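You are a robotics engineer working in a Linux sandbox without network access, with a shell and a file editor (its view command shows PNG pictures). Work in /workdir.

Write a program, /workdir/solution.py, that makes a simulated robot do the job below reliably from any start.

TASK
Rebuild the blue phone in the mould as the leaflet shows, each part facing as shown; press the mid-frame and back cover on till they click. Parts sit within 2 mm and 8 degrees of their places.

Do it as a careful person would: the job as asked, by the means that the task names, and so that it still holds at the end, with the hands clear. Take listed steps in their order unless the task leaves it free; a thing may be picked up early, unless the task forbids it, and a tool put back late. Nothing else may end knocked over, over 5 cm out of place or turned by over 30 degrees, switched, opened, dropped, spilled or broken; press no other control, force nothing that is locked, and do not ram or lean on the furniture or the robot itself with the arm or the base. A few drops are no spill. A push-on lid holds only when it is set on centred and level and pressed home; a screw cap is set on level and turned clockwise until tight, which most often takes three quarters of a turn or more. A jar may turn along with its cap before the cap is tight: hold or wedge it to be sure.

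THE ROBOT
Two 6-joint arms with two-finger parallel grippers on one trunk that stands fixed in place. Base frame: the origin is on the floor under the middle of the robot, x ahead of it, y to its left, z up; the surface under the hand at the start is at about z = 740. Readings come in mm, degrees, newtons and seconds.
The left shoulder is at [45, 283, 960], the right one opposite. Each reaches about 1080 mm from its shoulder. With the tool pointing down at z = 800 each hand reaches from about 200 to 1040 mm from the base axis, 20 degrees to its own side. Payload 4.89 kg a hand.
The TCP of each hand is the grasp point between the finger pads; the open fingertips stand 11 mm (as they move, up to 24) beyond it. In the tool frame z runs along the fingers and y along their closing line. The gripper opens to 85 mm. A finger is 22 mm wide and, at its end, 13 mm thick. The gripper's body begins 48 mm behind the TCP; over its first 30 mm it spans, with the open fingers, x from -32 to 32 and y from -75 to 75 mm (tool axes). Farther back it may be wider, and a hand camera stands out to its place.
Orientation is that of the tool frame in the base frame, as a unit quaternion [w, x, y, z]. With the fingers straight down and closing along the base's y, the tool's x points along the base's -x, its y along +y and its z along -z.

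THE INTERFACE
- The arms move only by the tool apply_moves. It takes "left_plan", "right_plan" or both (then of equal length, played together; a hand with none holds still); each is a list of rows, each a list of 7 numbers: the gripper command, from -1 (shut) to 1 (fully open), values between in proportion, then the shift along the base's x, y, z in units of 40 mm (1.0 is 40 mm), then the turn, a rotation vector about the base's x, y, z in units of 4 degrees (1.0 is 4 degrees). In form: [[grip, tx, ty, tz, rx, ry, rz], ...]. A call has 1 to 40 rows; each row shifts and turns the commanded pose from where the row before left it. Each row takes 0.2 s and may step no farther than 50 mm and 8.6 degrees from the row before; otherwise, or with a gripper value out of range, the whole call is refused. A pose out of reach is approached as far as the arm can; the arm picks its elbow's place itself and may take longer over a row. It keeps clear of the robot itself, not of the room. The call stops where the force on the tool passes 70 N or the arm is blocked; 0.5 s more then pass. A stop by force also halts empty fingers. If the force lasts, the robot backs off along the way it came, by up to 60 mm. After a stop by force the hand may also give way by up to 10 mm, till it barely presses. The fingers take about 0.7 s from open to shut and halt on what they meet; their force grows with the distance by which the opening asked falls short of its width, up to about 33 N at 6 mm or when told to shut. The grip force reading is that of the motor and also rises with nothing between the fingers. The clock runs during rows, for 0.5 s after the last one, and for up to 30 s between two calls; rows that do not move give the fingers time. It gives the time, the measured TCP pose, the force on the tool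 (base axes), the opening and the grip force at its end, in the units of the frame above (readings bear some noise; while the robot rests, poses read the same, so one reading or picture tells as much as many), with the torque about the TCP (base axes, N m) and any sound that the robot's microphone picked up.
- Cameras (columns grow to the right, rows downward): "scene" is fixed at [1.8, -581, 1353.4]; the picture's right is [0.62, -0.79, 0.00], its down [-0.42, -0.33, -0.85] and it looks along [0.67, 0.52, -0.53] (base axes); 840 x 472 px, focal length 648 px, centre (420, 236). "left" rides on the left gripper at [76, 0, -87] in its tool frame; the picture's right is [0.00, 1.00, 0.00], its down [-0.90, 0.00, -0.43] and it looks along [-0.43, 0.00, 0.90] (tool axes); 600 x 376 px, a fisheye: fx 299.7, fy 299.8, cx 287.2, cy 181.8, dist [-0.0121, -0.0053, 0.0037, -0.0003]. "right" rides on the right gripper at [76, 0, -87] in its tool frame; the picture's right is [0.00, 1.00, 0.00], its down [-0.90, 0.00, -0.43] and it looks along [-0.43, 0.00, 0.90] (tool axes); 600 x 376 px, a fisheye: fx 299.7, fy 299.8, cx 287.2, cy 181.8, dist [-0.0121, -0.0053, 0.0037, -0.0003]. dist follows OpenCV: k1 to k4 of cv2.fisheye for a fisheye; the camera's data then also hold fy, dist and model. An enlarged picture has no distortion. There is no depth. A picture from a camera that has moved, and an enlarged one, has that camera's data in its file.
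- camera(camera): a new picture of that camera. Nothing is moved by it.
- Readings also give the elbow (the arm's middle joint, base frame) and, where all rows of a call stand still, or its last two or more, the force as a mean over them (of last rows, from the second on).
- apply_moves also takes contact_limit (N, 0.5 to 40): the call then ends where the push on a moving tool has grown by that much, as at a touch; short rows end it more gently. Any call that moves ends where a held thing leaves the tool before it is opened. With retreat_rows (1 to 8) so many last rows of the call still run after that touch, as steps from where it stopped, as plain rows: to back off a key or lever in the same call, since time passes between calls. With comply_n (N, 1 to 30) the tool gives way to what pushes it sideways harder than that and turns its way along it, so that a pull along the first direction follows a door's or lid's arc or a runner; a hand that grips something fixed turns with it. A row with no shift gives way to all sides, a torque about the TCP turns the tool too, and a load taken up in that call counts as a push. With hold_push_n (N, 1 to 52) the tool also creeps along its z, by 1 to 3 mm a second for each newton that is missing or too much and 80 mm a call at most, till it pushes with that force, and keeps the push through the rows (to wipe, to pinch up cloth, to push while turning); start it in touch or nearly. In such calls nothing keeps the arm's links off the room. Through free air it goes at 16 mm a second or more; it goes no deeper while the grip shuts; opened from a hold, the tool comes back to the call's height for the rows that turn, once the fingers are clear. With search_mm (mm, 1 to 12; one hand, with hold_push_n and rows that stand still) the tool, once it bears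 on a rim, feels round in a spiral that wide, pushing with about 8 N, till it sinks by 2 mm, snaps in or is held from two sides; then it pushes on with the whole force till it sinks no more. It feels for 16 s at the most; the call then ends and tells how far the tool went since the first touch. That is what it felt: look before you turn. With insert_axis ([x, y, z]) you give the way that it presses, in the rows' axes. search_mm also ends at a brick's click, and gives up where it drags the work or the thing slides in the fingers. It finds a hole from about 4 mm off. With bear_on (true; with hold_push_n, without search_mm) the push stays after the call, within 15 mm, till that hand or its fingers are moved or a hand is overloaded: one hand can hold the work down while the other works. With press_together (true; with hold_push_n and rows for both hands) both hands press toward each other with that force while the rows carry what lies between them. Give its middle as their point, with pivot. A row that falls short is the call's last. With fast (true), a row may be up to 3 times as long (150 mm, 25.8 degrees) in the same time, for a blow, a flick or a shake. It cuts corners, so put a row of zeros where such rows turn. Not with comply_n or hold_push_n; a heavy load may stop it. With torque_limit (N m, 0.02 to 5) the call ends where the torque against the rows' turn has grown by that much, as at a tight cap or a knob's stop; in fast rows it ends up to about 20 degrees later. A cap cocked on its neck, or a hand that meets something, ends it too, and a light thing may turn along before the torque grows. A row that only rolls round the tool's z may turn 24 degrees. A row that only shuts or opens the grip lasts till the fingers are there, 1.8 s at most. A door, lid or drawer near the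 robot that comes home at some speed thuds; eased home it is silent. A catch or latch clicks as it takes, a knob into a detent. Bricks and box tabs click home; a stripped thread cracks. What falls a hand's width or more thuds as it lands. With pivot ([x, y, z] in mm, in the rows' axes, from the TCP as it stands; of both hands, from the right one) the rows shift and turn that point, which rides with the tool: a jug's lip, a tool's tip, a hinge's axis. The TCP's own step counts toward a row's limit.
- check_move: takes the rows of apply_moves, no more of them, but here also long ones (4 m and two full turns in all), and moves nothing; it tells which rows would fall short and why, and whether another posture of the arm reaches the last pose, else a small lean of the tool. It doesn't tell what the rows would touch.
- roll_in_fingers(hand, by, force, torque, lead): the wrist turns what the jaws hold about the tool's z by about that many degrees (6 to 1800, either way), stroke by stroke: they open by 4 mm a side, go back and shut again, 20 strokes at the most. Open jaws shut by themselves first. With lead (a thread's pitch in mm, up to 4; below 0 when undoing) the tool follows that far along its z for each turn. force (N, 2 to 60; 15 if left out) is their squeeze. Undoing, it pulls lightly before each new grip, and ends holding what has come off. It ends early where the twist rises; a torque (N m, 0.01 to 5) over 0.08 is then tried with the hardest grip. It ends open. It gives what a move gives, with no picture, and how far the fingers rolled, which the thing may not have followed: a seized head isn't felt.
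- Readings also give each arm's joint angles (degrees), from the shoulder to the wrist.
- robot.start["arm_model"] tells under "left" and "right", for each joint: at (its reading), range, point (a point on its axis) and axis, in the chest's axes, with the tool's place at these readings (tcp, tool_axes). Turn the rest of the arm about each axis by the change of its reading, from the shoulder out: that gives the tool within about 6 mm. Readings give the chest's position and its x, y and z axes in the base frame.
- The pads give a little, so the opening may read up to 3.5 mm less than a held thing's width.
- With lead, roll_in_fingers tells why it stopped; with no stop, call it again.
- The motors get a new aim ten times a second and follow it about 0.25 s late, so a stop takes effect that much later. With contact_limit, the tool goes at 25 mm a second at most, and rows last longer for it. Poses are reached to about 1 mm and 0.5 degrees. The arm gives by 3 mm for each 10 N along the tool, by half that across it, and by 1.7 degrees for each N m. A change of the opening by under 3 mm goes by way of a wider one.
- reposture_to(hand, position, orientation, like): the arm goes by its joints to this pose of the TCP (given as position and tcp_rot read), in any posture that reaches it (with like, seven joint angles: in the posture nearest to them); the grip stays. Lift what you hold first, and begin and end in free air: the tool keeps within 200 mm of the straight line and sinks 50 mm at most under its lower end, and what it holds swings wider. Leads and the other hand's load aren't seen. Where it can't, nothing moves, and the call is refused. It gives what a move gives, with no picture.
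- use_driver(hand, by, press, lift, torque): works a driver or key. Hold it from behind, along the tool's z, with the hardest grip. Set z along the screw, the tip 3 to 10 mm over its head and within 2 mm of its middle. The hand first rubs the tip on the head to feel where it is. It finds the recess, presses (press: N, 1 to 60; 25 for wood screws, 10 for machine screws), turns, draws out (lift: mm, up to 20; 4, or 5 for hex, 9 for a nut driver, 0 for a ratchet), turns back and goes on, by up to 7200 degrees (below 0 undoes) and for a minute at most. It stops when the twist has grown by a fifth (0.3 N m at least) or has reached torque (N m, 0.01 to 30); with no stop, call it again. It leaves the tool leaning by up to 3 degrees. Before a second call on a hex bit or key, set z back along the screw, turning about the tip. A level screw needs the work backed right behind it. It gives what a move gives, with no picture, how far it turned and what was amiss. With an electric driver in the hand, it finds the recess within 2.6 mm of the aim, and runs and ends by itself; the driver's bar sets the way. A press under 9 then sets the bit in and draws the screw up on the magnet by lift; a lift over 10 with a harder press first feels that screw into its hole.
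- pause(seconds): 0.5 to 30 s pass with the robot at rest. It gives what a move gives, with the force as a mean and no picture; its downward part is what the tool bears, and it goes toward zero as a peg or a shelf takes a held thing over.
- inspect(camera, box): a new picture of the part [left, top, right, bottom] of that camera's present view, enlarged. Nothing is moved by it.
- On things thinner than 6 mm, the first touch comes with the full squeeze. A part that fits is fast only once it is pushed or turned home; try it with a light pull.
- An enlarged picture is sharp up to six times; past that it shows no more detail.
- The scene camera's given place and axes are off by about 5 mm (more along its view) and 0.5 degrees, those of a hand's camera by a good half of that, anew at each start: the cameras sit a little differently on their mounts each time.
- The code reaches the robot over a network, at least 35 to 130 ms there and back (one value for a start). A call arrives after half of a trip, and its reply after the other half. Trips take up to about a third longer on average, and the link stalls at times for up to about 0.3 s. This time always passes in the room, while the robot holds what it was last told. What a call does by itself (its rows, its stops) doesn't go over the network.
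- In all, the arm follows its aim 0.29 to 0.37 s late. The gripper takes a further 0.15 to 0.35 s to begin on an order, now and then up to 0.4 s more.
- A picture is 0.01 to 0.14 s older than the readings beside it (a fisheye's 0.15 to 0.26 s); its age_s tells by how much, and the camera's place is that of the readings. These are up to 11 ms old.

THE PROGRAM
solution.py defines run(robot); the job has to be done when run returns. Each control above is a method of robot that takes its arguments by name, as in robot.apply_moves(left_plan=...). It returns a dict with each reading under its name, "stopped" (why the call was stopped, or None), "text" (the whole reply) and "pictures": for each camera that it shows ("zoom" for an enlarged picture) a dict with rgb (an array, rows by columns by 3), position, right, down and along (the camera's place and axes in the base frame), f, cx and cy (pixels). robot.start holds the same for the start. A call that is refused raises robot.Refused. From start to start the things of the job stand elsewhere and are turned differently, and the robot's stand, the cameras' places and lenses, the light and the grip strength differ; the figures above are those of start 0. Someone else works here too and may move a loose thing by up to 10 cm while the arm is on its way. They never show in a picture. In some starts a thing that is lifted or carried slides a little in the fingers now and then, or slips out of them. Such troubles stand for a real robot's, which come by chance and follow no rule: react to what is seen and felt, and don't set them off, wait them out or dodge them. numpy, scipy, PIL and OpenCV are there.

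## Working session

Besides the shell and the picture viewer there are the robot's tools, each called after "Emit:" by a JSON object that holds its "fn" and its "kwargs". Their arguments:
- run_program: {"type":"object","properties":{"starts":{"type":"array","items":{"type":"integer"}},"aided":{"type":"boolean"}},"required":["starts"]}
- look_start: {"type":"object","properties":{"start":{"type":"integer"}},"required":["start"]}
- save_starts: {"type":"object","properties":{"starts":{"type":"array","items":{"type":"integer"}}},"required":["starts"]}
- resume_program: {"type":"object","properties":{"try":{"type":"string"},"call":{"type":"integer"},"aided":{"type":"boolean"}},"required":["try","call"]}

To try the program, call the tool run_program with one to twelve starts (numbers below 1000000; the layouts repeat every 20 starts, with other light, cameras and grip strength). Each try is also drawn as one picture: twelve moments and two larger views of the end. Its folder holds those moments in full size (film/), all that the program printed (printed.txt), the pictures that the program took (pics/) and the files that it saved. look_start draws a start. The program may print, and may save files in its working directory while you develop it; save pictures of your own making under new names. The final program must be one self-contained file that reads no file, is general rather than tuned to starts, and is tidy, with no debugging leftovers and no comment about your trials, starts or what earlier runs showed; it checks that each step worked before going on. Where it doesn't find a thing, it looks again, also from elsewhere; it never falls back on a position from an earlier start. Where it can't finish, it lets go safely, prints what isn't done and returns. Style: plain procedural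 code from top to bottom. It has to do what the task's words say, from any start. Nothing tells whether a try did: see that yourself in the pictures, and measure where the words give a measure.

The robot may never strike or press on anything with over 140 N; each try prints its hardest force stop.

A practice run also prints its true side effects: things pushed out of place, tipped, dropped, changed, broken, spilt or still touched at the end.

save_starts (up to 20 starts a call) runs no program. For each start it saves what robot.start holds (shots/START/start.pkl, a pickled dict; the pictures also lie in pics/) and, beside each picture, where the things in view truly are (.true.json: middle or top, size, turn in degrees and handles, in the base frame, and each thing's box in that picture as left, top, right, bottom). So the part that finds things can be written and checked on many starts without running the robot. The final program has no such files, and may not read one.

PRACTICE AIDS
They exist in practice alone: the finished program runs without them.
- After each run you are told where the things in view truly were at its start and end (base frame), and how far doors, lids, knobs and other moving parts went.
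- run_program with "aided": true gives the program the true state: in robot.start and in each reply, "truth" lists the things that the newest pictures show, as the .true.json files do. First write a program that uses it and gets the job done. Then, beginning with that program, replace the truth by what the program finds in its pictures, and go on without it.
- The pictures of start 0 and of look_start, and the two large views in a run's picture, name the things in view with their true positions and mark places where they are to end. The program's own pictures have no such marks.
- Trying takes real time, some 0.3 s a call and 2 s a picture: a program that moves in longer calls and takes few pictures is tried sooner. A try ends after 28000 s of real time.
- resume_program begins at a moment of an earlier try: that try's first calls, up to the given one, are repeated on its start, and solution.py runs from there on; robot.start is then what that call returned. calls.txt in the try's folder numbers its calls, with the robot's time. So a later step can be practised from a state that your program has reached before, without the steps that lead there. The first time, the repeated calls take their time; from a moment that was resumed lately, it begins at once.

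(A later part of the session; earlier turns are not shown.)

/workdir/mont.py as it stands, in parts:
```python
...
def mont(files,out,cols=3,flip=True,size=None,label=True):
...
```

Emit:
{"fn": "run_program", "kwargs": {"starts": [61,62,63,64,65,66,67,68,69,70,71,72]}}

```text
start 61: the program ran to its end; ended at 1111 s after 441 calls; force stops 0; side effects: none; picture: runs/037_start61/film.png
truly, at the start (base frame, mm): pocketed screen frame middle [403.0, 238.0, 754.0], turned -79.0 degrees; blue logic board middle [617.0, -191.0, 742.0], turned -41.0 degrees; headphone jack module middle [425.0, 173.0, 744.0], turned 15.0 degrees; silver earpiece module middle [542.0, 32.0, 742.0], turned -163.0 degrees; square rear camera middle [648.0, 78.0, 743.0], turned 15.0 degrees; black and white loudspeaker middle [408.0, -34.0, 745.0], turned 121.0 degrees; green port board middle [367.0, -82.0, 742.0], turned 154.0 degrees; round vibration motor middle [468.0, 143.0, 751.0], turned -139.0 degrees; yellow-banded battery middle [581.0, 92.0, 750.0], turned 126.0 degrees; small mid-frame middle [403.0, 407.0, 745.0], turned 135.0 degrees; blue back cover middle [542.0, 301.0, 753.0], turned 1.0 degrees; leaflet middle [786.0, 100.0, 873.0], turned -90.0 degrees; orange narrow plug middle [427.0, 518.0, 743.0], turned -90.0 degrees; orange wide plug middle [427.0, 582.0, 744.0], turned -90.0 degrees; white narrow plug middle [427.0, 648.0, 743.0], turned -90.0 degrees; label feeder middle [411.0, -340.0, 777.0], turned -90.0 degrees
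truly, at the end (base frame, mm): pocketed screen frame middle [490.0, 100.0, 759.0], turned -90.0 degrees; blue logic board middle [518.0, 100.0, 761.0], turned -90.0 degrees; headphone jack module middle [539.0, 120.0, 761.0], turned -91.0 degrees; silver earpiece module middle [542.0, 100.0, 761.0], turned 91.0 degrees; square rear camera middle [540.0, 81.0, 762.0], turned -90.0 degrees; black and white loudspeaker middle [443.0, 117.0, 761.0], turned 90.0 degrees; green port board middle [443.0, 97.0, 761.0], turned -90.0 degrees; round vibration motor middle [440.0, 81.0, 761.0], turned -59.0 degrees; yellow-banded battery middle [478.0, 100.0, 761.0], turned -90.0 degrees; small mid-frame middle [490.0, 100.0, 762.0], turned -90.0 degrees; blue back cover middle [490.0, 100.0, 763.0], turned -90.0 degrees; orange wide plug middle [427.0, 582.0, 744.0], turned -90.0 degrees; white narrow plug middle [427.0, 648.0, 743.0], turned -90.0 degrees; mailer back wall middle [431.0, -655.0, 741.0], turned to -0.0 degrees (shut 90.0, open 0.0); mailer left back ear middle [429.0, -540.0, 741.0], turned to 0.0 degrees (shut 90.0, open 0.0); mailer left lid wing middle [515.0, -552.0, 741.0], turned to 0.0 degrees (shut 90.0, open 0.0)
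truly, parts that move: mailer back wall turns from 90 (shut) to 0 (open) degrees: -0 at the start, -0 to -0 on the way, -0 at the end; mailer left back ear turns from 90 (shut) to 0 (open) degrees: 0 at the start, 0 to 0 on the way, 0 at the end; mailer left lid wing turns from 90 (shut) to 0 (open) degrees: 0 at the start, 0 to 0 on the way, 0 at the end; mailer lid turns from 90 (shut) to 0 (open) degrees: -0 at the start, -0 to -0 on the way, -0 at the end
The phone is rebuilt.

start 62: the program ran to its end; ended at 997 s after 413 calls; force stops 0; side effects: none; picture: runs/037_start62/film.png
truly, at the start (base frame, mm): pocketed screen frame middle [473.0, 130.0, 751.0], turned -53.0 degrees; blue logic board middle [630.0, 1.0, 751.0], turned -21.0 degrees; headphone jack module middle [674.0, 154.0, 745.0], turned 63.0 degrees; silver earpiece module middle [752.0, -70.0, 742.0], turned 159.0 degrees; square rear camera middle [741.0, -177.0, 743.0], turned -38.0 degrees; black and white loudspeaker middle [729.0, -115.0, 742.0], turned 142.0 degrees; green port board middle [734.0, 86.0, 742.0], turned -10.0 degrees; round vibration motor middle [647.0, -181.0, 745.0], turned -40.0 degrees; yellow-banded battery middle [603.0, 294.0, 745.0], turned 148.0 degrees; small mid-frame middle [464.0, 327.0, 745.0], turned -93.0 degrees; blue back cover middle [737.0, 227.0, 750.0], turned 178.0 degrees; label middle [471.0, -390.0, 815.0], turned -90.0 degrees; label feeder middle [511.0, -390.0, 777.0], turned -90.0 degrees; orange narrow plug middle [527.0, 468.0, 743.0], turned -90.0 degrees; leaflet middle [888.0, 52.0, 873.0], turned -89.0 degrees; orange wide plug middle [527.0, 532.0, 744.0], turned -90.0 degrees
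truly, at the end (base frame, mm): pocketed screen frame middle [590.0, 50.0, 759.0], turned -90.0 degrees; blue logic board middle [617.0, 51.0, 761.0], turned -90.0 degrees; headphone jack module middle [639.0, 71.0, 761.0], turned -90.0 degrees; silver earpiece module middle [641.0, 50.0, 761.0], turned -90.0 degrees; square rear camera middle [640.0, 31.0, 762.0], turned -90.0 degrees; black and white loudspeaker middle [542.0, 67.0, 761.0], turned -90.0 degrees; green port board middle [542.0, 48.0, 761.0], turned -90.0 degrees; round vibration motor middle [539.0, 30.0, 761.0], turned -45.0 degrees; yellow-banded battery middle [577.0, 51.0, 761.0], turned -90.0 degrees; small mid-frame middle [590.0, 50.0, 762.0], turned -90.0 degrees; blue back cover middle [590.0, 50.0, 763.0], turned -90.0 degrees; mailer left outer wall middle [445.0, -582.0, 741.0], turned to -0.0 degrees (shut 90.0, open 0.0); mailer left wall top middle [445.0, -550.0, 741.0], turned to 0.0 degrees (shut 90.0, open 0.0); label middle [471.0, -390.0, 815.0], turned -90.0 degrees; white narrow plug middle [527.0, 598.0, 743.0], turned -90.0 degrees; mailer left back ear middle [529.0, -590.0, 741.0], turned to 0.0 degrees (shut 90.0, open 0.0)
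truly, parts that move: mailer left outer wall turns from 90 (shut) to 0 (open) degrees: -0 at the start, -0 to -0 on the way, -0 at the end; mailer left wall top turns from 90 (shut) to 0 (open) degrees: 0 at the start, 0 to 0 on the way, 0 at the end; mailer left back ear turns from 90 (shut) to 0 (open) degrees: 0 at the start, 0 to 0 on the way, 0 at the end; mailer left inner wall turns from 90 (shut) to 0 (open) degrees: 0 at the start, 0 to 0 on the way, 0 at the end
The phone is rebuilt.

start 63: the program ran to its end; ended at 1259 s after 510 calls; force stops 0; side effects: none; picture: runs/037_start63/film.png
truly, at the start (base frame, mm): pocketed screen frame middle [488.0, 279.0, 749.0], turned 58.0 degrees; blue logic board middle [408.0, 33.0, 742.0], turned 14.0 degrees; headphone jack module middle [393.0, -186.0, 742.0], turned 12.0 degrees; silver earpiece module middle [652.0, -305.0, 742.0], turned 88.0 degrees; square rear camera middle [723.0, -42.0, 743.0], turned -129.0 degrees; black and white loudspeaker middle [722.0, 3.0, 742.0], turned -27.0 degrees; green port board middle [705.0, -208.0, 742.0], turned 99.0 degrees; round vibration motor middle [418.0, -157.0, 742.0], turned 83.0 degrees; yellow-banded battery middle [676.0, 241.0, 745.0], turned -131.0 degrees; small mid-frame middle [658.0, -2.0, 743.0], turned 0.0 degrees; blue back cover middle [566.0, 102.0, 754.0], turned 19.0 degrees; orange narrow plug middle [477.0, 418.0, 743.0], turned -90.0 degrees; orange wide plug middle [477.0, 482.0, 744.0], turned -90.0 degrees; wiring chart middle [823.0, 640.0, 873.0], turned -90.0 degrees; label middle [421.0, -440.0, 815.0], turned -90.0 degrees; white narrow plug middle [477.0, 548.0, 743.0], turned -90.0 degrees
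truly, at the end (base frame, mm): pocketed screen frame middle [540.0, 0.0, 759.0], turned -90.0 degrees; blue logic board middle [568.0, 0.0, 761.0], turned -89.0 degrees; silver earpiece module middle [592.0, 0.0, 761.0], turned 90.0 degrees; square rear camera middle [590.0, -19.0, 762.0], turned -90.0 degrees; black and white loudspeaker middle [492.0, 17.0, 761.0], turned -90.0 degrees; green port board middle [492.0, -3.0, 761.0], turned -90.0 degrees; yellow-banded battery middle [527.0, -1.0, 761.0], turned -90.0 degrees; small mid-frame middle [540.0, 0.0, 762.0], turned -90.0 degrees; blue back cover middle [540.0, 0.0, 763.0], turned -90.0 degrees; label middle [421.0, -440.0, 815.0], turned -90.0 degrees; white narrow plug middle [477.0, 548.0, 743.0], turned -90.0 degrees; mailer left back ear middle [479.0, -640.0, 741.0], turned to 0.0 degrees (shut 90.0, open 0.0); mailer left wall top middle [395.0, -600.0, 741.0], turned to 0.0 degrees (shut 90.0, open 0.0); label feeder middle [461.0, -440.0, 777.0], turned -90.0 degrees; mailer left inner wall middle [395.0, -568.0, 741.0], turned to 0.0 degrees (shut 90.0, open 0.0); mailer left outer wall middle [395.0, -632.0, 741.0], turned to -0.0 degrees (shut 90.0, open 0.0)
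truly, parts that move: mailer left back ear turns from 90 (shut) to 0 (open) degrees: 0 at the start, 0 to 0 on the way, 0 at the end; mailer left wall top turns from 90 (shut) to 0 (open) degrees: 0 at the start, 0 to 0 on the way, 0 at the end; mailer left outer wall turns from 90 (shut) to 0 (open) degrees: -0 at the start, -0 to -0 on the way, -0 at the end; mailer left inner wall turns from 90 (shut) to 0 (open) degrees: 0 at the start, 0 to 0 on the way, 0 at the end
The phone is rebuilt.

start 64: the program ran to its end; ended at 1060 s after 444 calls; force stops 0; side effects: none; picture: runs/037_start64/film.png
truly, at the start (base frame, mm): pocketed screen frame middle [399.0, -92.0, 743.0], turned -14.0 degrees; blue logic board middle [423.0, -275.0, 742.0], turned 153.0 degrees; headphone jack module middle [618.0, -224.0, 745.0], turned 114.0 degrees; silver earpiece module middle [405.0, -210.0, 742.0], turned -153.0 degrees; square rear camera middle [517.0, -165.0, 746.0], turned -65.0 degrees; black and white loudspeaker middle [710.0, -177.0, 742.0], turned 117.0 degrees; green port board middle [417.0, 33.0, 742.0], turned -141.0 degrees; round vibration motor middle [556.0, -197.0, 745.0], turned -1.0 degrees; yellow-banded battery middle [652.0, 173.0, 753.0], turned -109.0 degrees; small mid-frame middle [494.0, 224.0, 753.0], turned 101.0 degrees; blue back cover middle [635.0, -88.0, 750.0], turned 68.0 degrees; label feeder middle [461.0, -440.0, 777.0], turned -90.0 degrees; label middle [421.0, -440.0, 815.0], turned -90.0 degrees; mailer left lid wing middle [565.0, -652.0, 741.0], turned to 0.0 degrees (shut 90.0, open 0.0); leaflet middle [841.0, -14.0, 873.0], turned -91.0 degrees; mailer left back ear middle [479.0,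 -640.0, 741.0], turned to 0.0 degrees (shut 90.0, open 0.0)
truly, at the end (base frame, mm): pocketed screen frame middle [540.0, 0.0, 759.0], turned -90.0 degrees; blue logic board middle [568.0, 0.0, 761.0], turned -90.0 degrees; headphone jack module middle [590.0, 20.0, 761.0], turned -92.0 degrees; silver earpiece module middle [592.0, 0.0, 761.0], turned -90.0 degrees; square rear camera middle [590.0, -19.0, 762.0], turned -89.0 degrees; black and white loudspeaker middle [492.0, 17.0, 761.0], turned 90.0 degrees; green port board middle [493.0, -2.0, 761.0], turned -90.0 degrees; round vibration motor middle [489.0, -20.0, 761.0], turned 11.0 degrees; yellow-banded battery middle [527.0, 0.0, 761.0], turned -90.0 degrees; small mid-frame middle [540.0, 0.0, 762.0], turned -90.0 degrees; blue back cover middle [540.0, 0.0, 763.0], turned -90.0 degrees; label middle [421.0, -440.0, 815.0], turned -90.0 degrees; mailer left back ear middle [479.0, -640.0, 741.0], turned to 0.0 degrees (shut 90.0, open 0.0); mailer left wall top middle [395.0, -600.0, 741.0], turned to 0.0 degrees (shut 90.0, open 0.0); mailer left inner wall middle [395.0, -568.0, 741.0], turned to 0.0 degrees (shut 90.0, open 0.0); mailer left outer wall middle [395.0, -632.0, 741.0], turned to -0.0 degrees (shut 90.0, open 0.0)
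truly, parts that move: mailer left lid wing turns from 90 (shut) to 0 (open) degrees: 0 at the start, 0 to 0 on the way, 0 at the end; mailer left back ear turns from 90 (shut) to 0 (open) degrees: 0 at the start, 0 to 0 on the way, 0 at the end; mailer left wall top turns from 90 (shut) to 0 (open) degrees: 0 at the start, 0 to 0 on the way, 0 at the end; mailer left inner wall turns from 90 (shut) to 0 (open) degrees: 0 at the start, 0 to 0 on the way, 0 at the end; mailer left outer wall turns from 90 (shut) to 0 (open) degrees: -0 at the start, -0 to -0 on the way, -0 at the end
The phone is rebuilt.

start 65: the program ran to its end; ended at 1308 s after 530 calls; force stops 0; side effects: none; picture: runs/037_start65/film.png
truly, at the start (base frame, mm): pocketed screen frame middle [443.0, 103.0, 749.0], turned -57.0 degrees; blue logic board middle [398.0, 3.0, 742.0], turned -8.0 degrees; headphone jack module middle [567.0, 19.0, 751.0], turned 122.0 degrees; silver earpiece module middle [689.0, -60.0, 742.0], turned -57.0 degrees; square rear camera middle [540.0, -87.0, 746.0], turned -86.0 degrees; black and white loudspeaker middle [505.0, -92.0, 745.0], turned -147.0 degrees; green port board middle [627.0, -61.0, 745.0], turned 110.0 degrees; round vibration motor middle [655.0, 7.0, 742.0], turned 76.0 degrees; yellow-banded battery middle [676.0, 326.0, 744.0], turned 75.0 degrees; small mid-frame middle [422.0, 239.0, 750.0], turned -99.0 degrees; blue back cover middle [614.0, 147.0, 752.0], turned -158.0 degrees; leaflet middle [830.0, 38.0, 873.0], turned -93.0 degrees; orange narrow plug middle [477.0, 468.0, 743.0], turned -90.0 degrees; label middle [421.0, -390.0, 815.0], turned -90.0 degrees; label feeder middle [461.0, -390.0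, 777.0], turned -90.0 degrees; orange wide plug middle [477.0, 532.0, 744.0], turned -90.0 degrees
truly, at the end (base frame, mm): pocketed screen frame middle [540.0, 50.0, 759.0], turned -90.0 degrees; blue logic board middle [568.0, 49.0, 761.0], turned -90.0 degrees; headphone jack module middle [590.0, 70.0, 761.0], turned -90.0 degrees; silver earpiece module middle [592.0, 49.0, 761.0], turned -90.0 degrees; square rear camera middle [591.0, 31.0, 762.0], turned -90.0 degrees; black and white loudspeaker middle [493.0, 67.0, 761.0], turned 88.0 degrees; green port board middle [493.0, 47.0, 761.0], turned -90.0 degrees; yellow-banded battery middle [528.0, 50.0, 761.0], turned -90.0 degrees; small mid-frame middle [540.0, 50.0, 762.0], turned -90.0 degrees; blue back cover middle [540.0, 50.0, 763.0], turned -90.0 degrees; mailer left back ear middle [479.0, -590.0, 741.0], turned to 0.0 degrees (shut 90.0, open 0.0); white narrow plug middle [477.0, 598.0, 743.0], turned -90.0 degrees; mailer left outer wall middle [395.0, -582.0, 741.0], turned to -0.0 degrees (shut 90.0, open 0.0); label middle [421.0, -390.0, 815.0], turned -90.0 degrees; orange wide plug middle [477.0, 532.0, 744.0], turned -90.0 degrees; mailer left wall top middle [395.0, -550.0, 741.0], turned to 0.0 degrees (shut 90.0, open 0.0)
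truly, parts that move: mailer left back ear turns from 90 (shut) to 0 (open) degrees: 0 at the start, 0 to 0 on the way, 0 at the end; mailer left outer wall turns from 90 (shut) to 0 (open) degrees: -0 at the start, -0 to -0 on the way, -0 at the end; mailer left wall top turns from 90 (shut) to 0 (open) degrees: 0 at the start, 0 to 0 on the way, 0 at the end; mailer left inner wall turns from 90 (shut) to 0 (open) degrees: 0 at the start, 0 to 0 on the way, 0 at the end
The phone is rebuilt.

start 66: the program ran to its end; ended at 2032 s after 629 calls; force stops 0; side effects: none; picture: runs/037_start66/film.png
truly, at the start (base frame, mm): pocketed screen frame middle [698.0, -17.0, 748.0], turned -177.0 degrees; blue logic board middle [580.0, -76.0, 744.0], turned -24.0 degrees; headphone jack module middle [463.0, -293.0, 742.0], turned 47.0 degrees; silver earpiece module middle [591.0, -196.0, 745.0], turned 81.0 degrees; square rear camera middle [678.0, -214.0, 746.0], turned -116.0 degrees; black and white loudspeaker middle [458.0, -57.0, 742.0], turned 5.0 degrees; green port board middle [690.0, -309.0, 742.0], turned -29.0 degrees; round vibration motor middle [592.0, -141.0, 745.0], turned 52.0 degrees; yellow-banded battery middle [712.0, 86.0, 752.0], turned 74.0 degrees; small mid-frame middle [482.0, 214.0, 749.0], turned 10.0 degrees; blue back cover middle [481.0, 102.0, 750.0], turned -93.0 degrees; label middle [471.0, -440.0, 815.0], turned -90.0 degrees; label feeder middle [511.0, -440.0, 777.0], turned -90.0 degrees; mailer left inner wall middle [445.0, -568.0, 741.0], turned to 0.0 degrees (shut 90.0, open 0.0); mailer left wall top middle [445.0, -600.0, 741.0], turned to 0.0 degrees (shut 90.0, open 0.0); mailer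 left back ear middle [529.0, -640.0, 741.0], turned to 0.0 degrees (shut 90.0, open 0.0)
truly, at the end (base frame, mm): pocketed screen frame middle [590.0, 0.0, 759.0], turned -90.0 degrees; blue logic board middle [617.0, -1.0, 761.0], turned -89.0 degrees; headphone jack module middle [639.0, 20.0, 761.0], turned -90.0 degrees; silver earpiece module middle [641.0, -1.0, 761.0], turned 90.0 degrees; square rear camera middle [639.0, -19.0, 762.0], turned -91.0 degrees; black and white loudspeaker middle [542.0, 17.0, 761.0], turned 90.0 degrees; green port board middle [542.0, -3.0, 761.0], turned -90.0 degrees; round vibration motor middle [538.0, -21.0, 761.0], turned 13.0 degrees; yellow-banded battery middle [577.0, -1.0, 761.0], turned -89.0 degrees; small mid-frame middle [547.0, 42.0, 755.0], turned -84.0 degrees; blue back cover middle [481.0, 102.0, 750.0], turned -92.0 degrees; label middle [471.0, -440.0, 815.0], turned -90.0 degrees; mailer left wall top middle [445.0, -600.0, 741.0], turned to 0.0 degrees (shut 90.0, open 0.0); mailer left inner wall middle [445.0, -568.0, 741.0], turned to 0.0 degrees (shut 90.0, open 0.0); mailer left outer wall middle [445.0, -632.0, 741.0], turned to -0.0 degrees (shut 90.0, open 0.0); white narrow plug middle [527.0, 548.0, 743.0], turned -90.0 degrees
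truly, parts that move: mailer left inner wall turns from 90 (shut) to 0 (open) degrees: 0 at the start, 0 to 0 on the way, 0 at the end; mailer left wall top turns from 90 (shut) to 0 (open) degrees: 0 at the start, 0 to 0 on the way, 0 at the end; mailer left back ear turns from 90 (shut) to 0 (open) degrees: 0 at the start, 0 to 0 on the way, 0 at the end; mailer left outer wall turns from 90 (shut) to 0 (open) degrees: -0 at the start, -0 to -0 on the way, -0 at the end
Stopped: the mid-frame could not be seated. Not done: mid-frame, back cover

start 67: the program ran to its end; ended at 1114 s after 457 calls; force stops 0; side effects: none; picture: runs/037_start67/film.png
truly, at the start (base frame, mm): pocketed screen frame middle [381.0, 196.0, 753.0], turned -47.0 degrees; blue logic board middle [334.0, 95.0, 742.0], turned -23.0 degrees; headphone jack module middle [350.0, 15.0, 742.0], turned 37.0 degrees; silver earpiece module middle [637.0, -30.0, 742.0], turned -125.0 degrees; square rear camera middle [372.0, 93.0, 743.0], turned 45.0 degrees; black and white loudspeaker middle [637.0, -159.0, 742.0], turned -128.0 degrees; green port board middle [439.0, -73.0, 745.0], turned -134.0 degrees; round vibration motor middle [503.0, 134.0, 751.0], turned -142.0 degrees; yellow-banded battery middle [601.0, 307.0, 750.0], turned 103.0 degrees; small mid-frame middle [442.0, 341.0, 752.0], turned -56.0 degrees; blue back cover middle [609.0, 129.0, 749.0], turned 29.0 degrees; orange narrow plug middle [427.0, 518.0, 743.0], turned -90.0 degrees; orange wide plug middle [427.0, 582.0, 744.0], turned -90.0 degrees; white narrow plug middle [427.0, 648.0, 743.0], turned -90.0 degrees; orange test lead middle [321.0, 550.0, 742.0]; leaflet middle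 [786.0, 100.0, 873.0], turned -90.0 degrees
truly, at the end (base frame, mm): pocketed screen frame middle [490.0, 100.0, 759.0], turned -90.0 degrees; blue logic board middle [518.0, 100.0, 761.0], turned -90.0 degrees; headphone jack module middle [539.0, 120.0, 761.0], turned -89.0 degrees; silver earpiece module middle [542.0, 100.0, 761.0], turned -90.0 degrees; square rear camera middle [540.0, 82.0, 762.0], turned -90.0 degrees; black and white loudspeaker middle [442.0, 117.0, 761.0], turned -90.0 degrees; green port board middle [442.0, 97.0, 761.0], turned -90.0 degrees; round vibration motor middle [439.0, 80.0, 761.0], turned -137.0 degrees; yellow-banded battery middle [478.0, 100.0, 761.0], turned -90.0 degrees; small mid-frame middle [490.0, 100.0, 762.0], turned -90.0 degrees; blue back cover middle [490.0, 100.0, 763.0], turned -90.0 degrees; orange wide plug middle [427.0, 582.0, 744.0], turned -90.0 degrees; white narrow plug middle [427.0, 648.0, 743.0], turned -90.0 degrees; mailer back wall middle [431.0, -655.0, 741.0], turned to -0.0 degrees (shut 90.0, open 0.0); mailer left back ear middle [429.0, -540.0, 741.0], turned to 0.0 degrees (shut 90.0, open 0.0); mailer left lid wing middle [515.0, -552.0, 741.0], turned to 0.0 degrees (shut 90.0, open 0.0)
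truly, parts that move: mailer left back ear turns from 90 (shut) to 0 (open) degrees: 0 at the start, 0 to 0 on the way, 0 at the end; mailer back wall turns from 90 (shut) to 0 (open) degrees: -0 at the start, -0 to -0 on the way, -0 at the end; mailer left lid wing turns from 90 (shut) to 0 (open) degrees: 0 at the start, 0 to 0 on the way, 0 at the end; mailer lid turns from 90 (shut) to 0 (open) degrees: -0 at the start, -0 to -0 on the way, -0 at the end
The phone is rebuilt.

start 68: the program ran to its end; ended at 1170 s after 459 calls; force stops 0; side effects: none; picture: runs/037_start68/film.png
truly, at the start (base frame, mm): pocketed screen frame middle [390.0, -51.0, 748.0], turned 135.0 degrees; blue logic board middle [485.0, 113.0, 742.0], turned -2.0 degrees; headphone jack module middle [667.0, -113.0, 742.0], turned -15.0 degrees; silver earpiece module middle [389.0, 55.0, 742.0], turned 147.0 degrees; square rear camera middle [526.0, -122.0, 746.0], turned -25.0 degrees; black and white loudspeaker middle [686.0, -158.0, 742.0], turned 37.0 degrees; green port board middle [484.0, -182.0, 749.0], turned 36.0 degrees; round vibration motor middle [522.0, 215.0, 745.0], turned -42.0 degrees; yellow-banded battery middle [603.0, 107.0, 744.0], turned 175.0 degrees; small mid-frame middle [400.0, 355.0, 745.0], turned -4.0 degrees; blue back cover middle [545.0, 361.0, 744.0], turned 96.0 degrees; label middle [371.0, -390.0, 815.0], turned -90.0 degrees; label feeder middle [411.0, -390.0, 777.0], turned -90.0 degrees; leaflet middle [769.0, 126.0, 873.0], turned -90.0 degrees; orange narrow plug middle [427.0, 468.0, 743.0], turned -90.0 degrees; orange wide plug middle [427.0, 532.0, 744.0], turned -90.0 degrees
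truly, at the end (base frame, mm): pocketed screen frame middle [490.0, 50.0, 759.0], turned -90.0 degrees; blue logic board middle [518.0, 50.0, 761.0], turned -90.0 degrees; headphone jack module middle [540.0, 70.0, 761.0], turned -90.0 degrees; silver earpiece module middle [542.0, 50.0, 761.0], turned 90.0 degrees; square rear camera middle [541.0, 31.0, 762.0], turned -90.0 degrees; black and white loudspeaker middle [443.0, 67.0, 761.0], turned 90.0 degrees; green port board middle [443.0, 48.0, 761.0], turned -89.0 degrees; round vibration motor middle [439.0, 31.0, 761.0], turned -13.0 degrees; yellow-banded battery middle [478.0, 50.0, 761.0], turned -90.0 degrees; small mid-frame middle [490.0, 50.0, 762.0], turned -90.0 degrees; blue back cover middle [490.0, 50.0, 763.0], turned -90.0 degrees; white narrow plug middle [427.0, 598.0, 743.0], turned -90.0 degrees; mailer left back ear middle [429.0, -590.0, 741.0], turned to 0.0 degrees (shut 90.0, open 0.0); mailer left lid wing middle [515.0, -602.0, 741.0], turned to 0.0 degrees (shut 90.0, open 0.0); orange wide plug middle [427.0, 532.0, 744.0], turned -90.0 degrees; label middle [371.0, -390.0, 815.0], turned -90.0 degrees
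truly, parts that move: mailer left back ear turns from 90 (shut) to 0 (open) degrees: 0 at the start, 0 to 0 on the way, 0 at the end; mailer left lid wing turns from 90 (shut) to 0 (open) degrees: 0 at the start, 0 to 0 on the way, 0 at the end; mailer back wall turns from 90 (shut) to 0 (open) degrees: -0 at the start, -0 to -0 on the way, -0 at the end; mailer left outer wall turns from 90 (shut) to 0 (open) degrees: -0 at the start, -0 to -0 on the way, -0 at the end; mailer left inner wall turns from 90 (shut) to 0 (open) degrees: 0 at the start, 0 to 0 on the way, 0 at the end; mailer left wall top turns from 90 (shut) to 0 (open) degrees: 0 at the start, 0 to 0 on the way, 0 at the end
The phone is rebuilt.

start 69: the program ran to its end; ended at 885 s after 360 calls; force stops 0; side effects: none; picture: runs/037_start69/film.png
truly, at the start (base frame, mm): pocketed screen frame middle [405.0, 313.0, 743.0], turned -113.0 degrees; blue logic board middle [487.0, -169.0, 752.0], turned 36.0 degrees; headphone jack module middle [633.0, -189.0, 742.0], turned 0.0 degrees; silver earpiece module middle [401.0, -281.0, 742.0], turned 113.0 degrees; square rear camera middle [588.0, -156.0, 746.0], turned -43.0 degrees; black and white loudspeaker middle [645.0, -14.0, 742.0], turned -50.0 degrees; green port board middle [350.0, -193.0, 742.0], turned 126.0 degrees; round vibration motor middle [545.0, -140.0, 745.0], turned -45.0 degrees; yellow-banded battery middle [600.0, 79.0, 749.0], turned 178.0 degrees; small mid-frame middle [343.0, 99.0, 745.0], turned -173.0 degrees; blue back cover middle [468.0, 107.0, 753.0], turned -74.0 degrees; label middle [371.0, -440.0, 815.0], turned -90.0 degrees; label feeder middle [411.0, -440.0, 777.0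], turned -90.0 degrees; leaflet middle [774.0, -76.0, 873.0], turned -91.0 degrees; orange narrow plug middle [427.0, 418.0, 743.0], turned -90.0 degrees; orange wide plug middle [427.0, 482.0, 744.0], turned -90.0 degrees
truly, at the end (base frame, mm): pocketed screen frame middle [490.0, 0.0, 759.0], turned -90.0 degrees; blue logic board middle [517.0, 0.0, 761.0], turned -90.0 degrees; headphone jack module middle [539.0, 20.0, 761.0], turned -90.0 degrees; silver earpiece module middle [541.0, 0.0, 761.0], turned -89.0 degrees; square rear camera middle [540.0, -18.0, 762.0], turned -90.0 degrees; black and white loudspeaker middle [442.0, 18.0, 761.0], turned 90.0 degrees; green port board middle [442.0, -2.0, 761.0], turned -90.0 degrees; round vibration motor middle [439.0, -19.0, 761.0], turned -15.0 degrees; yellow-banded battery middle [477.0, 1.0, 761.0], turned -90.0 degrees; small mid-frame middle [490.0, 0.0, 762.0], turned -90.0 degrees; blue back cover middle [490.0, 0.0, 763.0], turned -90.0 degrees; label middle [371.0, -440.0, 815.0], turned -90.0 degrees; white narrow plug middle [427.0, 548.0, 743.0], turned -90.0 degrees; mailer left back ear middle [429.0, -640.0, 741.0], turned to 0.0 degrees (shut 90.0, open 0.0); label feeder middle [411.0, -440.0, 777.0], turned -90.0 degrees; mailer left lid wing middle [516.0, -652.0, 741.0], turned to 0.0 degrees (shut 90.0, open 0.0)
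truly, parts that move: mailer left back ear turns from 90 (shut) to 0 (open) degrees: 0 at the start, 0 to 0 on the way, 0 at the end; mailer left lid wing turns from 90 (shut) to 0 (open) degrees: 0 at the start, 0 to 0 on the way, 0 at the end; mailer left wall top turns from 90 (shut) to 0 (open) degrees: 0 at the start, 0 to 0 on the way, 0 at the end; mailer left inner wall turns from 90 (shut) to 0 (open) degrees: 0 at the start, 0 to 0 on the way, 0 at the end
The phone is rebuilt.

start 70: the program ran to its end; ended at 1690 s after 576 calls; force stops 0; side effects: none; picture: runs/037_start70/film.png
truly, at the start (base frame, mm): pocketed screen frame middle [503.0, -38.0, 750.0], turned 90.0 degrees; blue logic board middle [672.0, -117.0, 742.0], turned -32.0 degrees; headphone jack module middle [459.0, -154.0, 742.0], turned 65.0 degrees; silver earpiece module middle [668.0, -60.0, 742.0], turned -57.0 degrees; square rear camera middle [524.0, -161.0, 743.0], turned 44.0 degrees; black and white loudspeaker middle [680.0, -209.0, 742.0], turned -16.0 degrees; green port board middle [558.0, 44.0, 745.0], turned 72.0 degrees; round vibration motor middle [588.0, -41.0, 742.0], turned -29.0 degrees; yellow-banded battery middle [401.0, 131.0, 748.0], turned -19.0 degrees; small mid-frame middle [520.0, 175.0, 745.0], turned 89.0 degrees; blue back cover middle [662.0, 114.0, 752.0], turned -166.0 degrees; orange narrow plug middle [477.0, 318.0, 743.0], turned -90.0 degrees; orange wide plug middle [477.0, 382.0, 744.0], turned -90.0 degrees; orange test lead middle [371.0, 350.0, 742.0]; label middle [421.0, -540.0, 815.0], turned -90.0 degrees; label feeder middle [461.0, -540.0, 777.0], turned -90.0 degrees
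truly, at the end (base frame, mm): pocketed screen frame middle [540.0, -100.0, 759.0], turned -90.0 degrees; blue logic board middle [568.0, -100.0, 761.0], turned -90.0 degrees; headphone jack module middle [590.0, -79.0, 761.0], turned -90.0 degrees; silver earpiece module middle [592.0, -100.0, 761.0], turned 90.0 degrees; square rear camera middle [590.0, -118.0, 762.0], turned -90.0 degrees; black and white loudspeaker middle [493.0, -83.0, 761.0], turned -90.0 degrees; green port board middle [493.0, -103.0, 761.0], turned -90.0 degrees; round vibration motor middle [490.0, -121.0, 761.0], turned -104.0 degrees; yellow-banded battery middle [528.0, -100.0, 761.0], turned -90.0 degrees; small mid-frame middle [540.0, -100.0, 762.0], turned -90.0 degrees; blue back cover middle [540.0, -100.0, 763.0], turned -90.0 degrees; label middle [421.0, -540.0, 815.0], turned -90.0 degrees; label feeder middle [461.0, -540.0, 777.0], turned -90.0 degrees; mailer left inner wall middle [395.0, -668.0, 741.0], turned to 0.0 degrees (shut 90.0, open 0.0); mailer left wall top middle [395.0, -700.0, 741.0], turned to 0.0 degrees (shut 90.0, open 0.0); mailer left back ear middle [479.0, -740.0, 741.0], turned to 0.0 degrees (shut 90.0, open 0.0)
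truly, parts that move: mailer left inner wall turns from 90 (shut) to 0 (open) degrees: 0 at the start, 0 to 0 on the way, 0 at the end; mailer left wall top turns from 90 (shut) to 0 (open) degrees: 0 at the start, 0 to 0 on the way, 0 at the end; mailer left outer wall turns from 90 (shut) to 0 (open) degrees: -0 at the start, -0 to -0 on the way, -0 at the end; mailer left back ear turns from 90 (shut) to 0 (open) degrees: 0 at the start, 0 to 0 on the way, 0 at the end
The phone is rebuilt.

start 71: the program ran to its end; ended at 867 s after 365 calls; force stops 0; side effects: none; picture: runs/037_start71/film.png
truly, at the start (base frame, mm): pocketed screen frame middle [672.0, -68.0, 743.0], turned 174.0 degrees; blue logic board middle [397.0, -157.0, 742.0], turned 130.0 degrees; headphone jack module middle [524.0, -190.0, 745.0], turned -38.0 degrees; silver earpiece module middle [465.0, -335.0, 742.0], turned 166.0 degrees; square rear camera middle [680.0, -160.0, 743.0], turned -91.0 degrees; black and white loudspeaker middle [426.0, -10.0, 742.0], turned -106.0 degrees; green port board middle [461.0, 71.0, 745.0], turned -82.0 degrees; round vibration motor middle [410.0, -253.0, 742.0], turned 65.0 degrees; yellow-banded battery middle [685.0, 217.0, 744.0], turned 158.0 degrees; small mid-frame middle [453.0, 224.0, 745.0], turned -90.0 degrees; blue back cover middle [579.0, 64.0, 748.0], turned -175.0 degrees; orange narrow plug middle [477.0, 368.0, 743.0], turned -90.0 degrees; label middle [421.0, -490.0, 815.0], turned -90.0 degrees; label feeder middle [461.0, -490.0, 777.0], turned -90.0 degrees; leaflet middle [837.0, 21.0, 873.0], turned -93.0 degrees; orange wide plug middle [477.0, 432.0, 744.0], turned -90.0 degrees
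truly, at the end (base frame, mm): pocketed screen frame middle [540.0, -50.0, 759.0], turned -90.0 degrees; blue logic board middle [568.0, -51.0, 761.0], turned -90.0 degrees; headphone jack module middle [589.0, -30.0, 761.0], turned -90.0 degrees; silver earpiece module middle [591.0, -50.0, 761.0], turned -90.0 degrees; square rear camera middle [590.0, -69.0, 762.0], turned -90.0 degrees; black and white loudspeaker middle [493.0, -33.0, 761.0], turned 91.0 degrees; green port board middle [492.0, -53.0, 761.0], turned -92.0 degrees; round vibration motor middle [489.0, -71.0, 761.0], turned 91.0 degrees; yellow-banded battery middle [528.0, -51.0, 761.0], turned -90.0 degrees; small mid-frame middle [540.0, -50.0, 762.0], turned -90.0 degrees; blue back cover middle [540.0, -50.0, 763.0], turned -90.0 degrees; label middle [421.0, -490.0, 815.0], turned -90.0 degrees; label feeder middle [461.0, -490.0, 777.0], turned -90.0 degrees; mailer left inner wall middle [395.0, -618.0, 741.0], turned to 0.0 degrees (shut 90.0, open 0.0); mailer left wall top middle [395.0, -650.0, 741.0], turned to 0.0 degrees (shut 90.0, open 0.0); mailer left back ear middle [479.0, -690.0, 741.0], turned to 0.0 degrees (shut 90.0, open 0.0)
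truly, parts that move: mailer left inner wall turns from 90 (shut) to 0 (open) degrees: 0 at the start, 0 to 0 on the way, 0 at the end; mailer left wall top turns from 90 (shut) to 0 (open) degrees: 0 at the start, 0 to 0 on the way, 0 at the end; mailer left back ear turns from 90 (shut) to 0 (open) degrees: 0 at the start, 0 to 0 on the way, 0 at the end
The phone is rebuilt.

start 72: the program ran to its end; ended at 1075 s after 431 calls; force stops 0; side effects: none; picture: runs/037_start72/film.png
truly, at the start (base frame, mm): pocketed screen frame middle [391.0, 35.0, 749.0], turned 173.0 degrees; blue logic board middle [368.0, -172.0, 744.0], turned 146.0 degrees; headphone jack module middle [509.0, -292.0, 742.0], turned -126.0 degrees; silver earpiece module middle [513.0, -44.0, 751.0], turned 167.0 degrees; square rear camera middle [350.0, -114.0, 743.0], turned -20.0 degrees; black and white loudspeaker middle [487.0, -96.0, 745.0], turned -20.0 degrees; green port board middle [490.0, 33.0, 751.0], turned -2.0 degrees; round vibration motor middle [427.0, -287.0, 742.0], turned 113.0 degrees; yellow-banded battery middle [641.0, -9.0, 742.0], turned 54.0 degrees; small mid-frame middle [555.0, 132.0, 754.0], turned 113.0 degrees; blue back cover middle [623.0, 284.0, 746.0], turned 12.0 degrees; leaflet middle [792.0, -22.0, 873.0], turned -89.0 degrees; label feeder middle [411.0, -440.0, 777.0], turned -90.0 degrees; label middle [371.0, -440.0, 815.0], turned -90.0 degrees; orange narrow plug middle [427.0, 418.0, 743.0], turned -90.0 degrees; orange wide plug middle [427.0, 482.0, 744.0], turned -90.0 degrees
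truly, at the end (base frame, mm): pocketed screen frame middle [490.0, 0.0, 759.0], turned -90.0 degrees; blue logic board middle [518.0, 0.0, 761.0], turned -90.0 degrees; headphone jack module middle [539.0, 20.0, 761.0], turned -89.0 degrees; silver earpiece module middle [541.0, 0.0, 761.0], turned 88.0 degrees; square rear camera middle [540.0, -20.0, 762.0], turned -90.0 degrees; black and white loudspeaker middle [443.0, 17.0, 761.0], turned 91.0 degrees; green port board middle [443.0, -2.0, 761.0], turned -90.0 degrees; round vibration motor middle [439.0, -20.0, 761.0], turned 133.0 degrees; yellow-banded battery middle [477.0, 0.0, 761.0], turned -90.0 degrees; small mid-frame middle [490.0, 0.0, 762.0], turned -90.0 degrees; blue back cover middle [490.0, 0.0, 763.0], turned -90.0 degrees; label middle [371.0, -440.0, 815.0], turned -90.0 degrees; mailer left back ear middle [429.0, -640.0, 741.0], turned to 0.0 degrees (shut 90.0, open 0.0); white narrow plug middle [427.0, 548.0, 743.0], turned -90.0 degrees; label feeder middle [411.0, -440.0, 777.0], turned -90.0 degrees; mailer left lid wing middle [515.0, -652.0, 741.0], turned to 0.0 degrees (shut 90.0, open 0.0)
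truly, parts that move: mailer left back ear turns from 90 (shut) to 0 (open) degrees: 0 at the start, 0 to 0 on the way, 0 at the end; mailer left lid wing turns from 90 (shut) to 0 (open) degrees: 0 at the start, 0 to 0 on the way, 0 at the end; mailer left wall top turns from 90 (shut) to 0 (open) degrees: 0 at the start, 0 to 0 on the way, 0 at the end; mailer left inner wall turns from 90 (shut) to 0 (open) degrees: 0 at the start, 0 to 0 on the way, 0 at the end
The phone is rebuilt.
```

View /workdir/runs/037_start66/film.png

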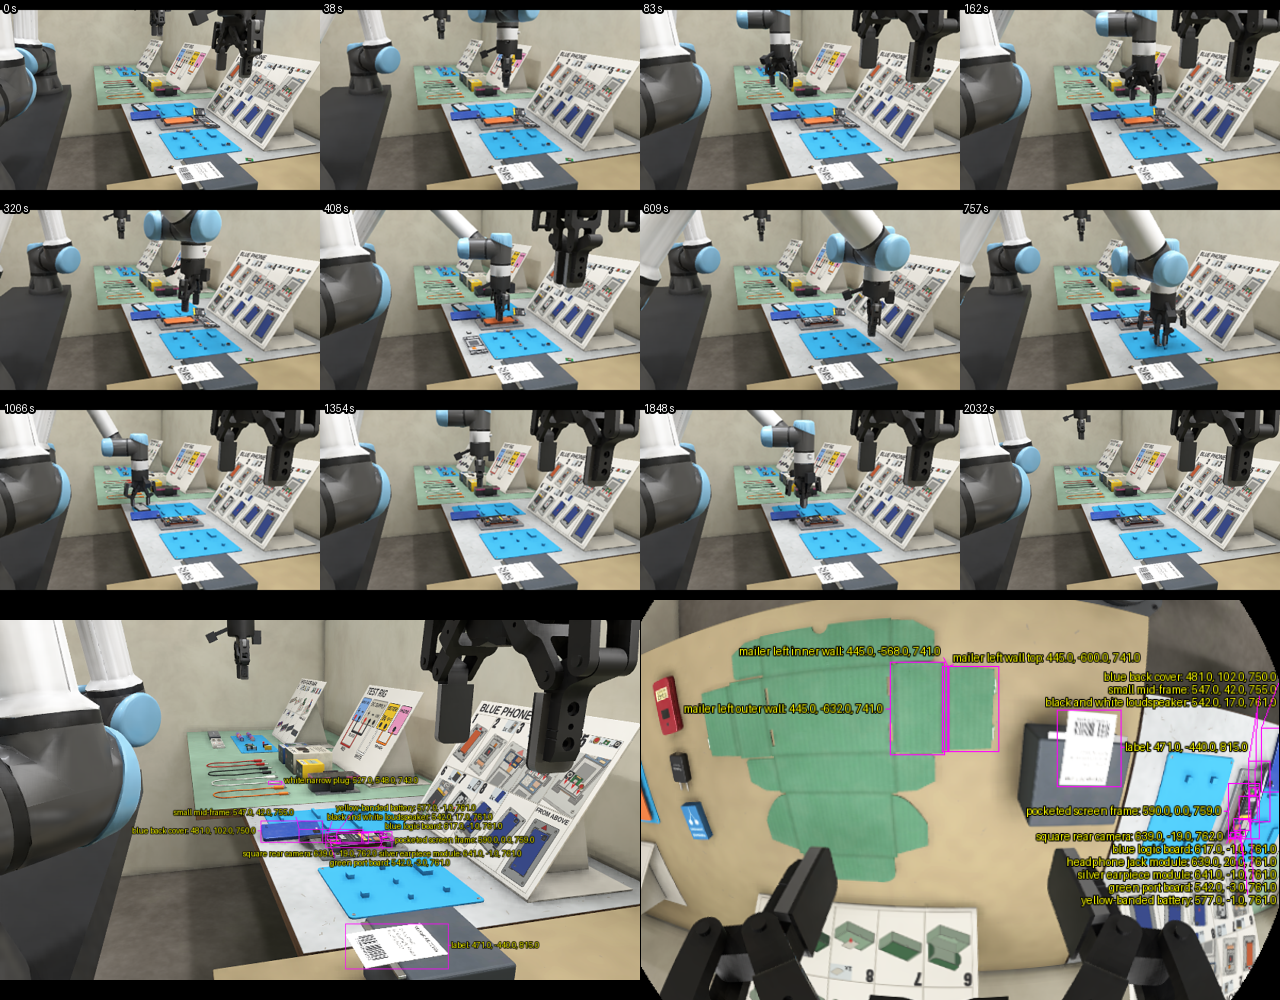

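```bash
cd /workdir; ls runs/037_start66 runs/037_start66/film; ls runs/037_start66/pics | wc -l; cut -c1-200 runs/037_start66/calls.txt | sed -n '400,480p'; cat tail_res.py
```

```text
runs/037_start66:
calls.txt
film
film.png
pics
printed.txt
solution.py

runs/037_start66/film:
00_0s.png
01_38s.png
02_83s.png
03_162s.png
04_320s.png
05_408s.png
06_609s.png
07_757s.png
08_1066s.png
09_1354s.png
10_1848s.png
11_2032s.png
444
400 1030.8 s apply_moves
401 1030.9 s inspect
402 1033.1 s apply_moves
403 1033.2 s inspect
404 1035.7 s apply_moves
405 1037.1 s apply_moves
406 1040.0 s apply_moves
407 1040.1 s inspect
408 1044.2 s apply_moves
409 1044.2 s inspect
410 1056.8 s apply_moves
411 1061.6 s apply_moves
412 1063.8 s apply_moves
413 1063.9 s inspect
414 1065.5 s apply_moves
415 1068.2 s apply_moves
416 1069.8 s apply_moves
417 1069.9 s inspect
418 1071.3 s apply_moves
419 1071.4 s inspect
420 1075.9 s apply_moves
421 1077.2 s apply_moves
422 1078.7 s apply_moves
423 1080.7 s apply_moves
424 1080.8 s inspect
425 1084.9 s apply_moves
426 1084.9 s inspect
427 1107.0 s apply_moves
428 1107.1 s inspect
429 1111.4 s apply_moves
430 1111.5 s inspect
431 1136.5 s apply_moves
432 1137.9 s apply_moves
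433 1138.0 s inspect
434 1140.4 s apply_moves
435 1143.3 s apply_moves
436 1146.0 s apply_moves
437 1147.5 s apply_moves
438 1150.1 s apply_moves
439 1150.2 s inspect
440 1154.5 s apply_moves
441 1154.5 s inspect
442 1181.8 s apply_moves
443 1183.2 s apply_moves
444 1183.3 s inspect
445 1185.7 s apply_moves
446 1188.6 s apply_moves
447 1189.9 s apply_moves
448 1191.4 s apply_moves
449 1193.8 s apply_moves
450 1193.9 s inspect
451 1198.2 s apply_moves
452 1198.2 s inspect
453 1228.7 s apply_moves
454 1230.1 s apply_moves
455 1230.2 s inspect
456 1232.5 s apply_moves
457 1235.9 s apply_moves
458 1238.5 s apply_moves
459 1240.0 s apply_moves
460 1243.4 s apply_moves
461 1243.6 s inspect
462 1247.8 s apply_moves
463 1247.9 s inspect
464 1282.9 s apply_moves
465 1284.4 s apply_moves
466 1284.4 s inspect
467 1286.8 s apply_moves
468 1289.9 s apply_moves
469 1292.5 s apply_moves
470 1294.0 s apply_moves
471 1297.6 s apply_moves
472 1297.7 s inspect
473 1301.9 s apply_moves
474 1302.0 s inspect
475 1336.5 s apply_moves
476 1337.9 s apply_moves
477 1338.0 s inspect
478 1340.4 s apply_moves
479 1343.0 s apply_moves
480 1345.6 s apply_moves


def resume(robot,run_dir,call):
    st=[s for s in pickle.load(open(f'/workdir/runs/{run_dir}/states.pkl','rb')) if s[0]==call][-1]
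    vars(world).update(pickle.loads(st[2])); world.robot=Spy(robot); world.robot.n=call
    world.reply=world.robot.pause(seconds=.5)
def dump():
    pickle.dump(VIEWS,open('views.pkl','wb')); pickle.dump(STATES,open('states.pkl','wb'))
```

```bash
cd /workdir && ls runs/037_start66/pics | tail -150 | grep png | tr '\n' ' '; cat mont.py; python - <<'EOF'
import glob,cv2,numpy as np
fs=sorted(glob.glob('runs/037_start66/pics/*zoom*.png'))
print(len(fs),fs[-3:])
EOF
```

```text
414_zoom.png 416_zoom.png 418_zoom.png 420_zoom.png 424_zoom.png 426_zoom.png 430_zoom.png 434_zoom.png 436_zoom.png 438_zoom.png 440_zoom.png 442_zoom.png 446_zoom.png 448_zoom.png 452_zoom.png 457_zoom.png 459_zoom.png 464_zoom.png 466_zoom.png 468_zoom.png 470_zoom.png 474_zoom.png 480_zoom.png 482_zoom.png 485_zoom.png 491_zoom.png 494_zoom.png 497_zoom.png 503_zoom.png 505_zoom.png 509_zoom.png 515_zoom.png 517_zoom.png 520_zoom.png 526_zoom.png 529_zoom.png 532_zoom.png 538_zoom.png 540_zoom.png 544_zoom.png 550_zoom.png 552_zoom.png 555_zoom.png 561_zoom.png 563_zoom.png 567_zoom.png 573_zoom.png 575_zoom.png 578_zoom.png 584_zoom.png 586_zoom.png 590_zoom.png 596_zoom.png 598_zoom.png 601_zoom.png 607_zoom.png 609_zoom.png 613_zoom.png 619_zoom.png 621_zoom.png 624_zoom.png 630_zoom.png 632_zoom.png 636_zoom.png 642_zoom.png 644_zoom.png 647_zoom.png 653_zoom.png 655_zoom.png 659_zoom.png 665_zoom.png 667_zoom.png 670_zoom.png 676_zoom.png 678_zoom.png import cv2,numpy as np,sys,glob
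def mont(files,out,cols=3,flip=True,size=None,label=True):
    ims=[]
    for f in files:
        i=cv2.imread(f) if isinstance(f,str) else f
        if flip: i=np.ascontiguousarray(i[::-1,::-1])
        if size: i=cv2.resize(i,(size,int(size*i.shape[0]/i.shape[1])),interpolation=cv2.INTER_AREA)
        if label and isinstance(f,str): cv2.putText(i,f.split('/')[-1][:-4],(5,18),0,0.55,(0,255,255),2)
        ims.append(i)
    H=max(i.shape[0] for i in ims); W=max(i.shape[1] for i in ims)
    ims=[np.pad(i,((0,H-i.shape[0]),(0,W-i.shape[1]),(0,0))) for i in ims]
    while len(ims)%cols: ims.append(np.zeros_like(ims[0]))
    cv2.imwrite(out,np.vstack([np.hstack(ims[j:j+cols]) for j in range(0,len(ims),cols)]))
219 ['runs/037_start66/pics/670_zoom.png', 'runs/037_start66/pics/676_zoom.png', 'runs/037_start66/pics/678_zoom.png']
```

```bash
cd /workdir && python - <<'EOF'
from mont import mont
d='runs/037_start66/pics/'
mont([d+f'{i}_zoom.png' for i in (446,448,452,457,459,464,466,468,470,474,480,482,485,491,494,497,503,505,676,678)],'v/a.png',5,size=380)
EOF
```

```text
(no output)
```

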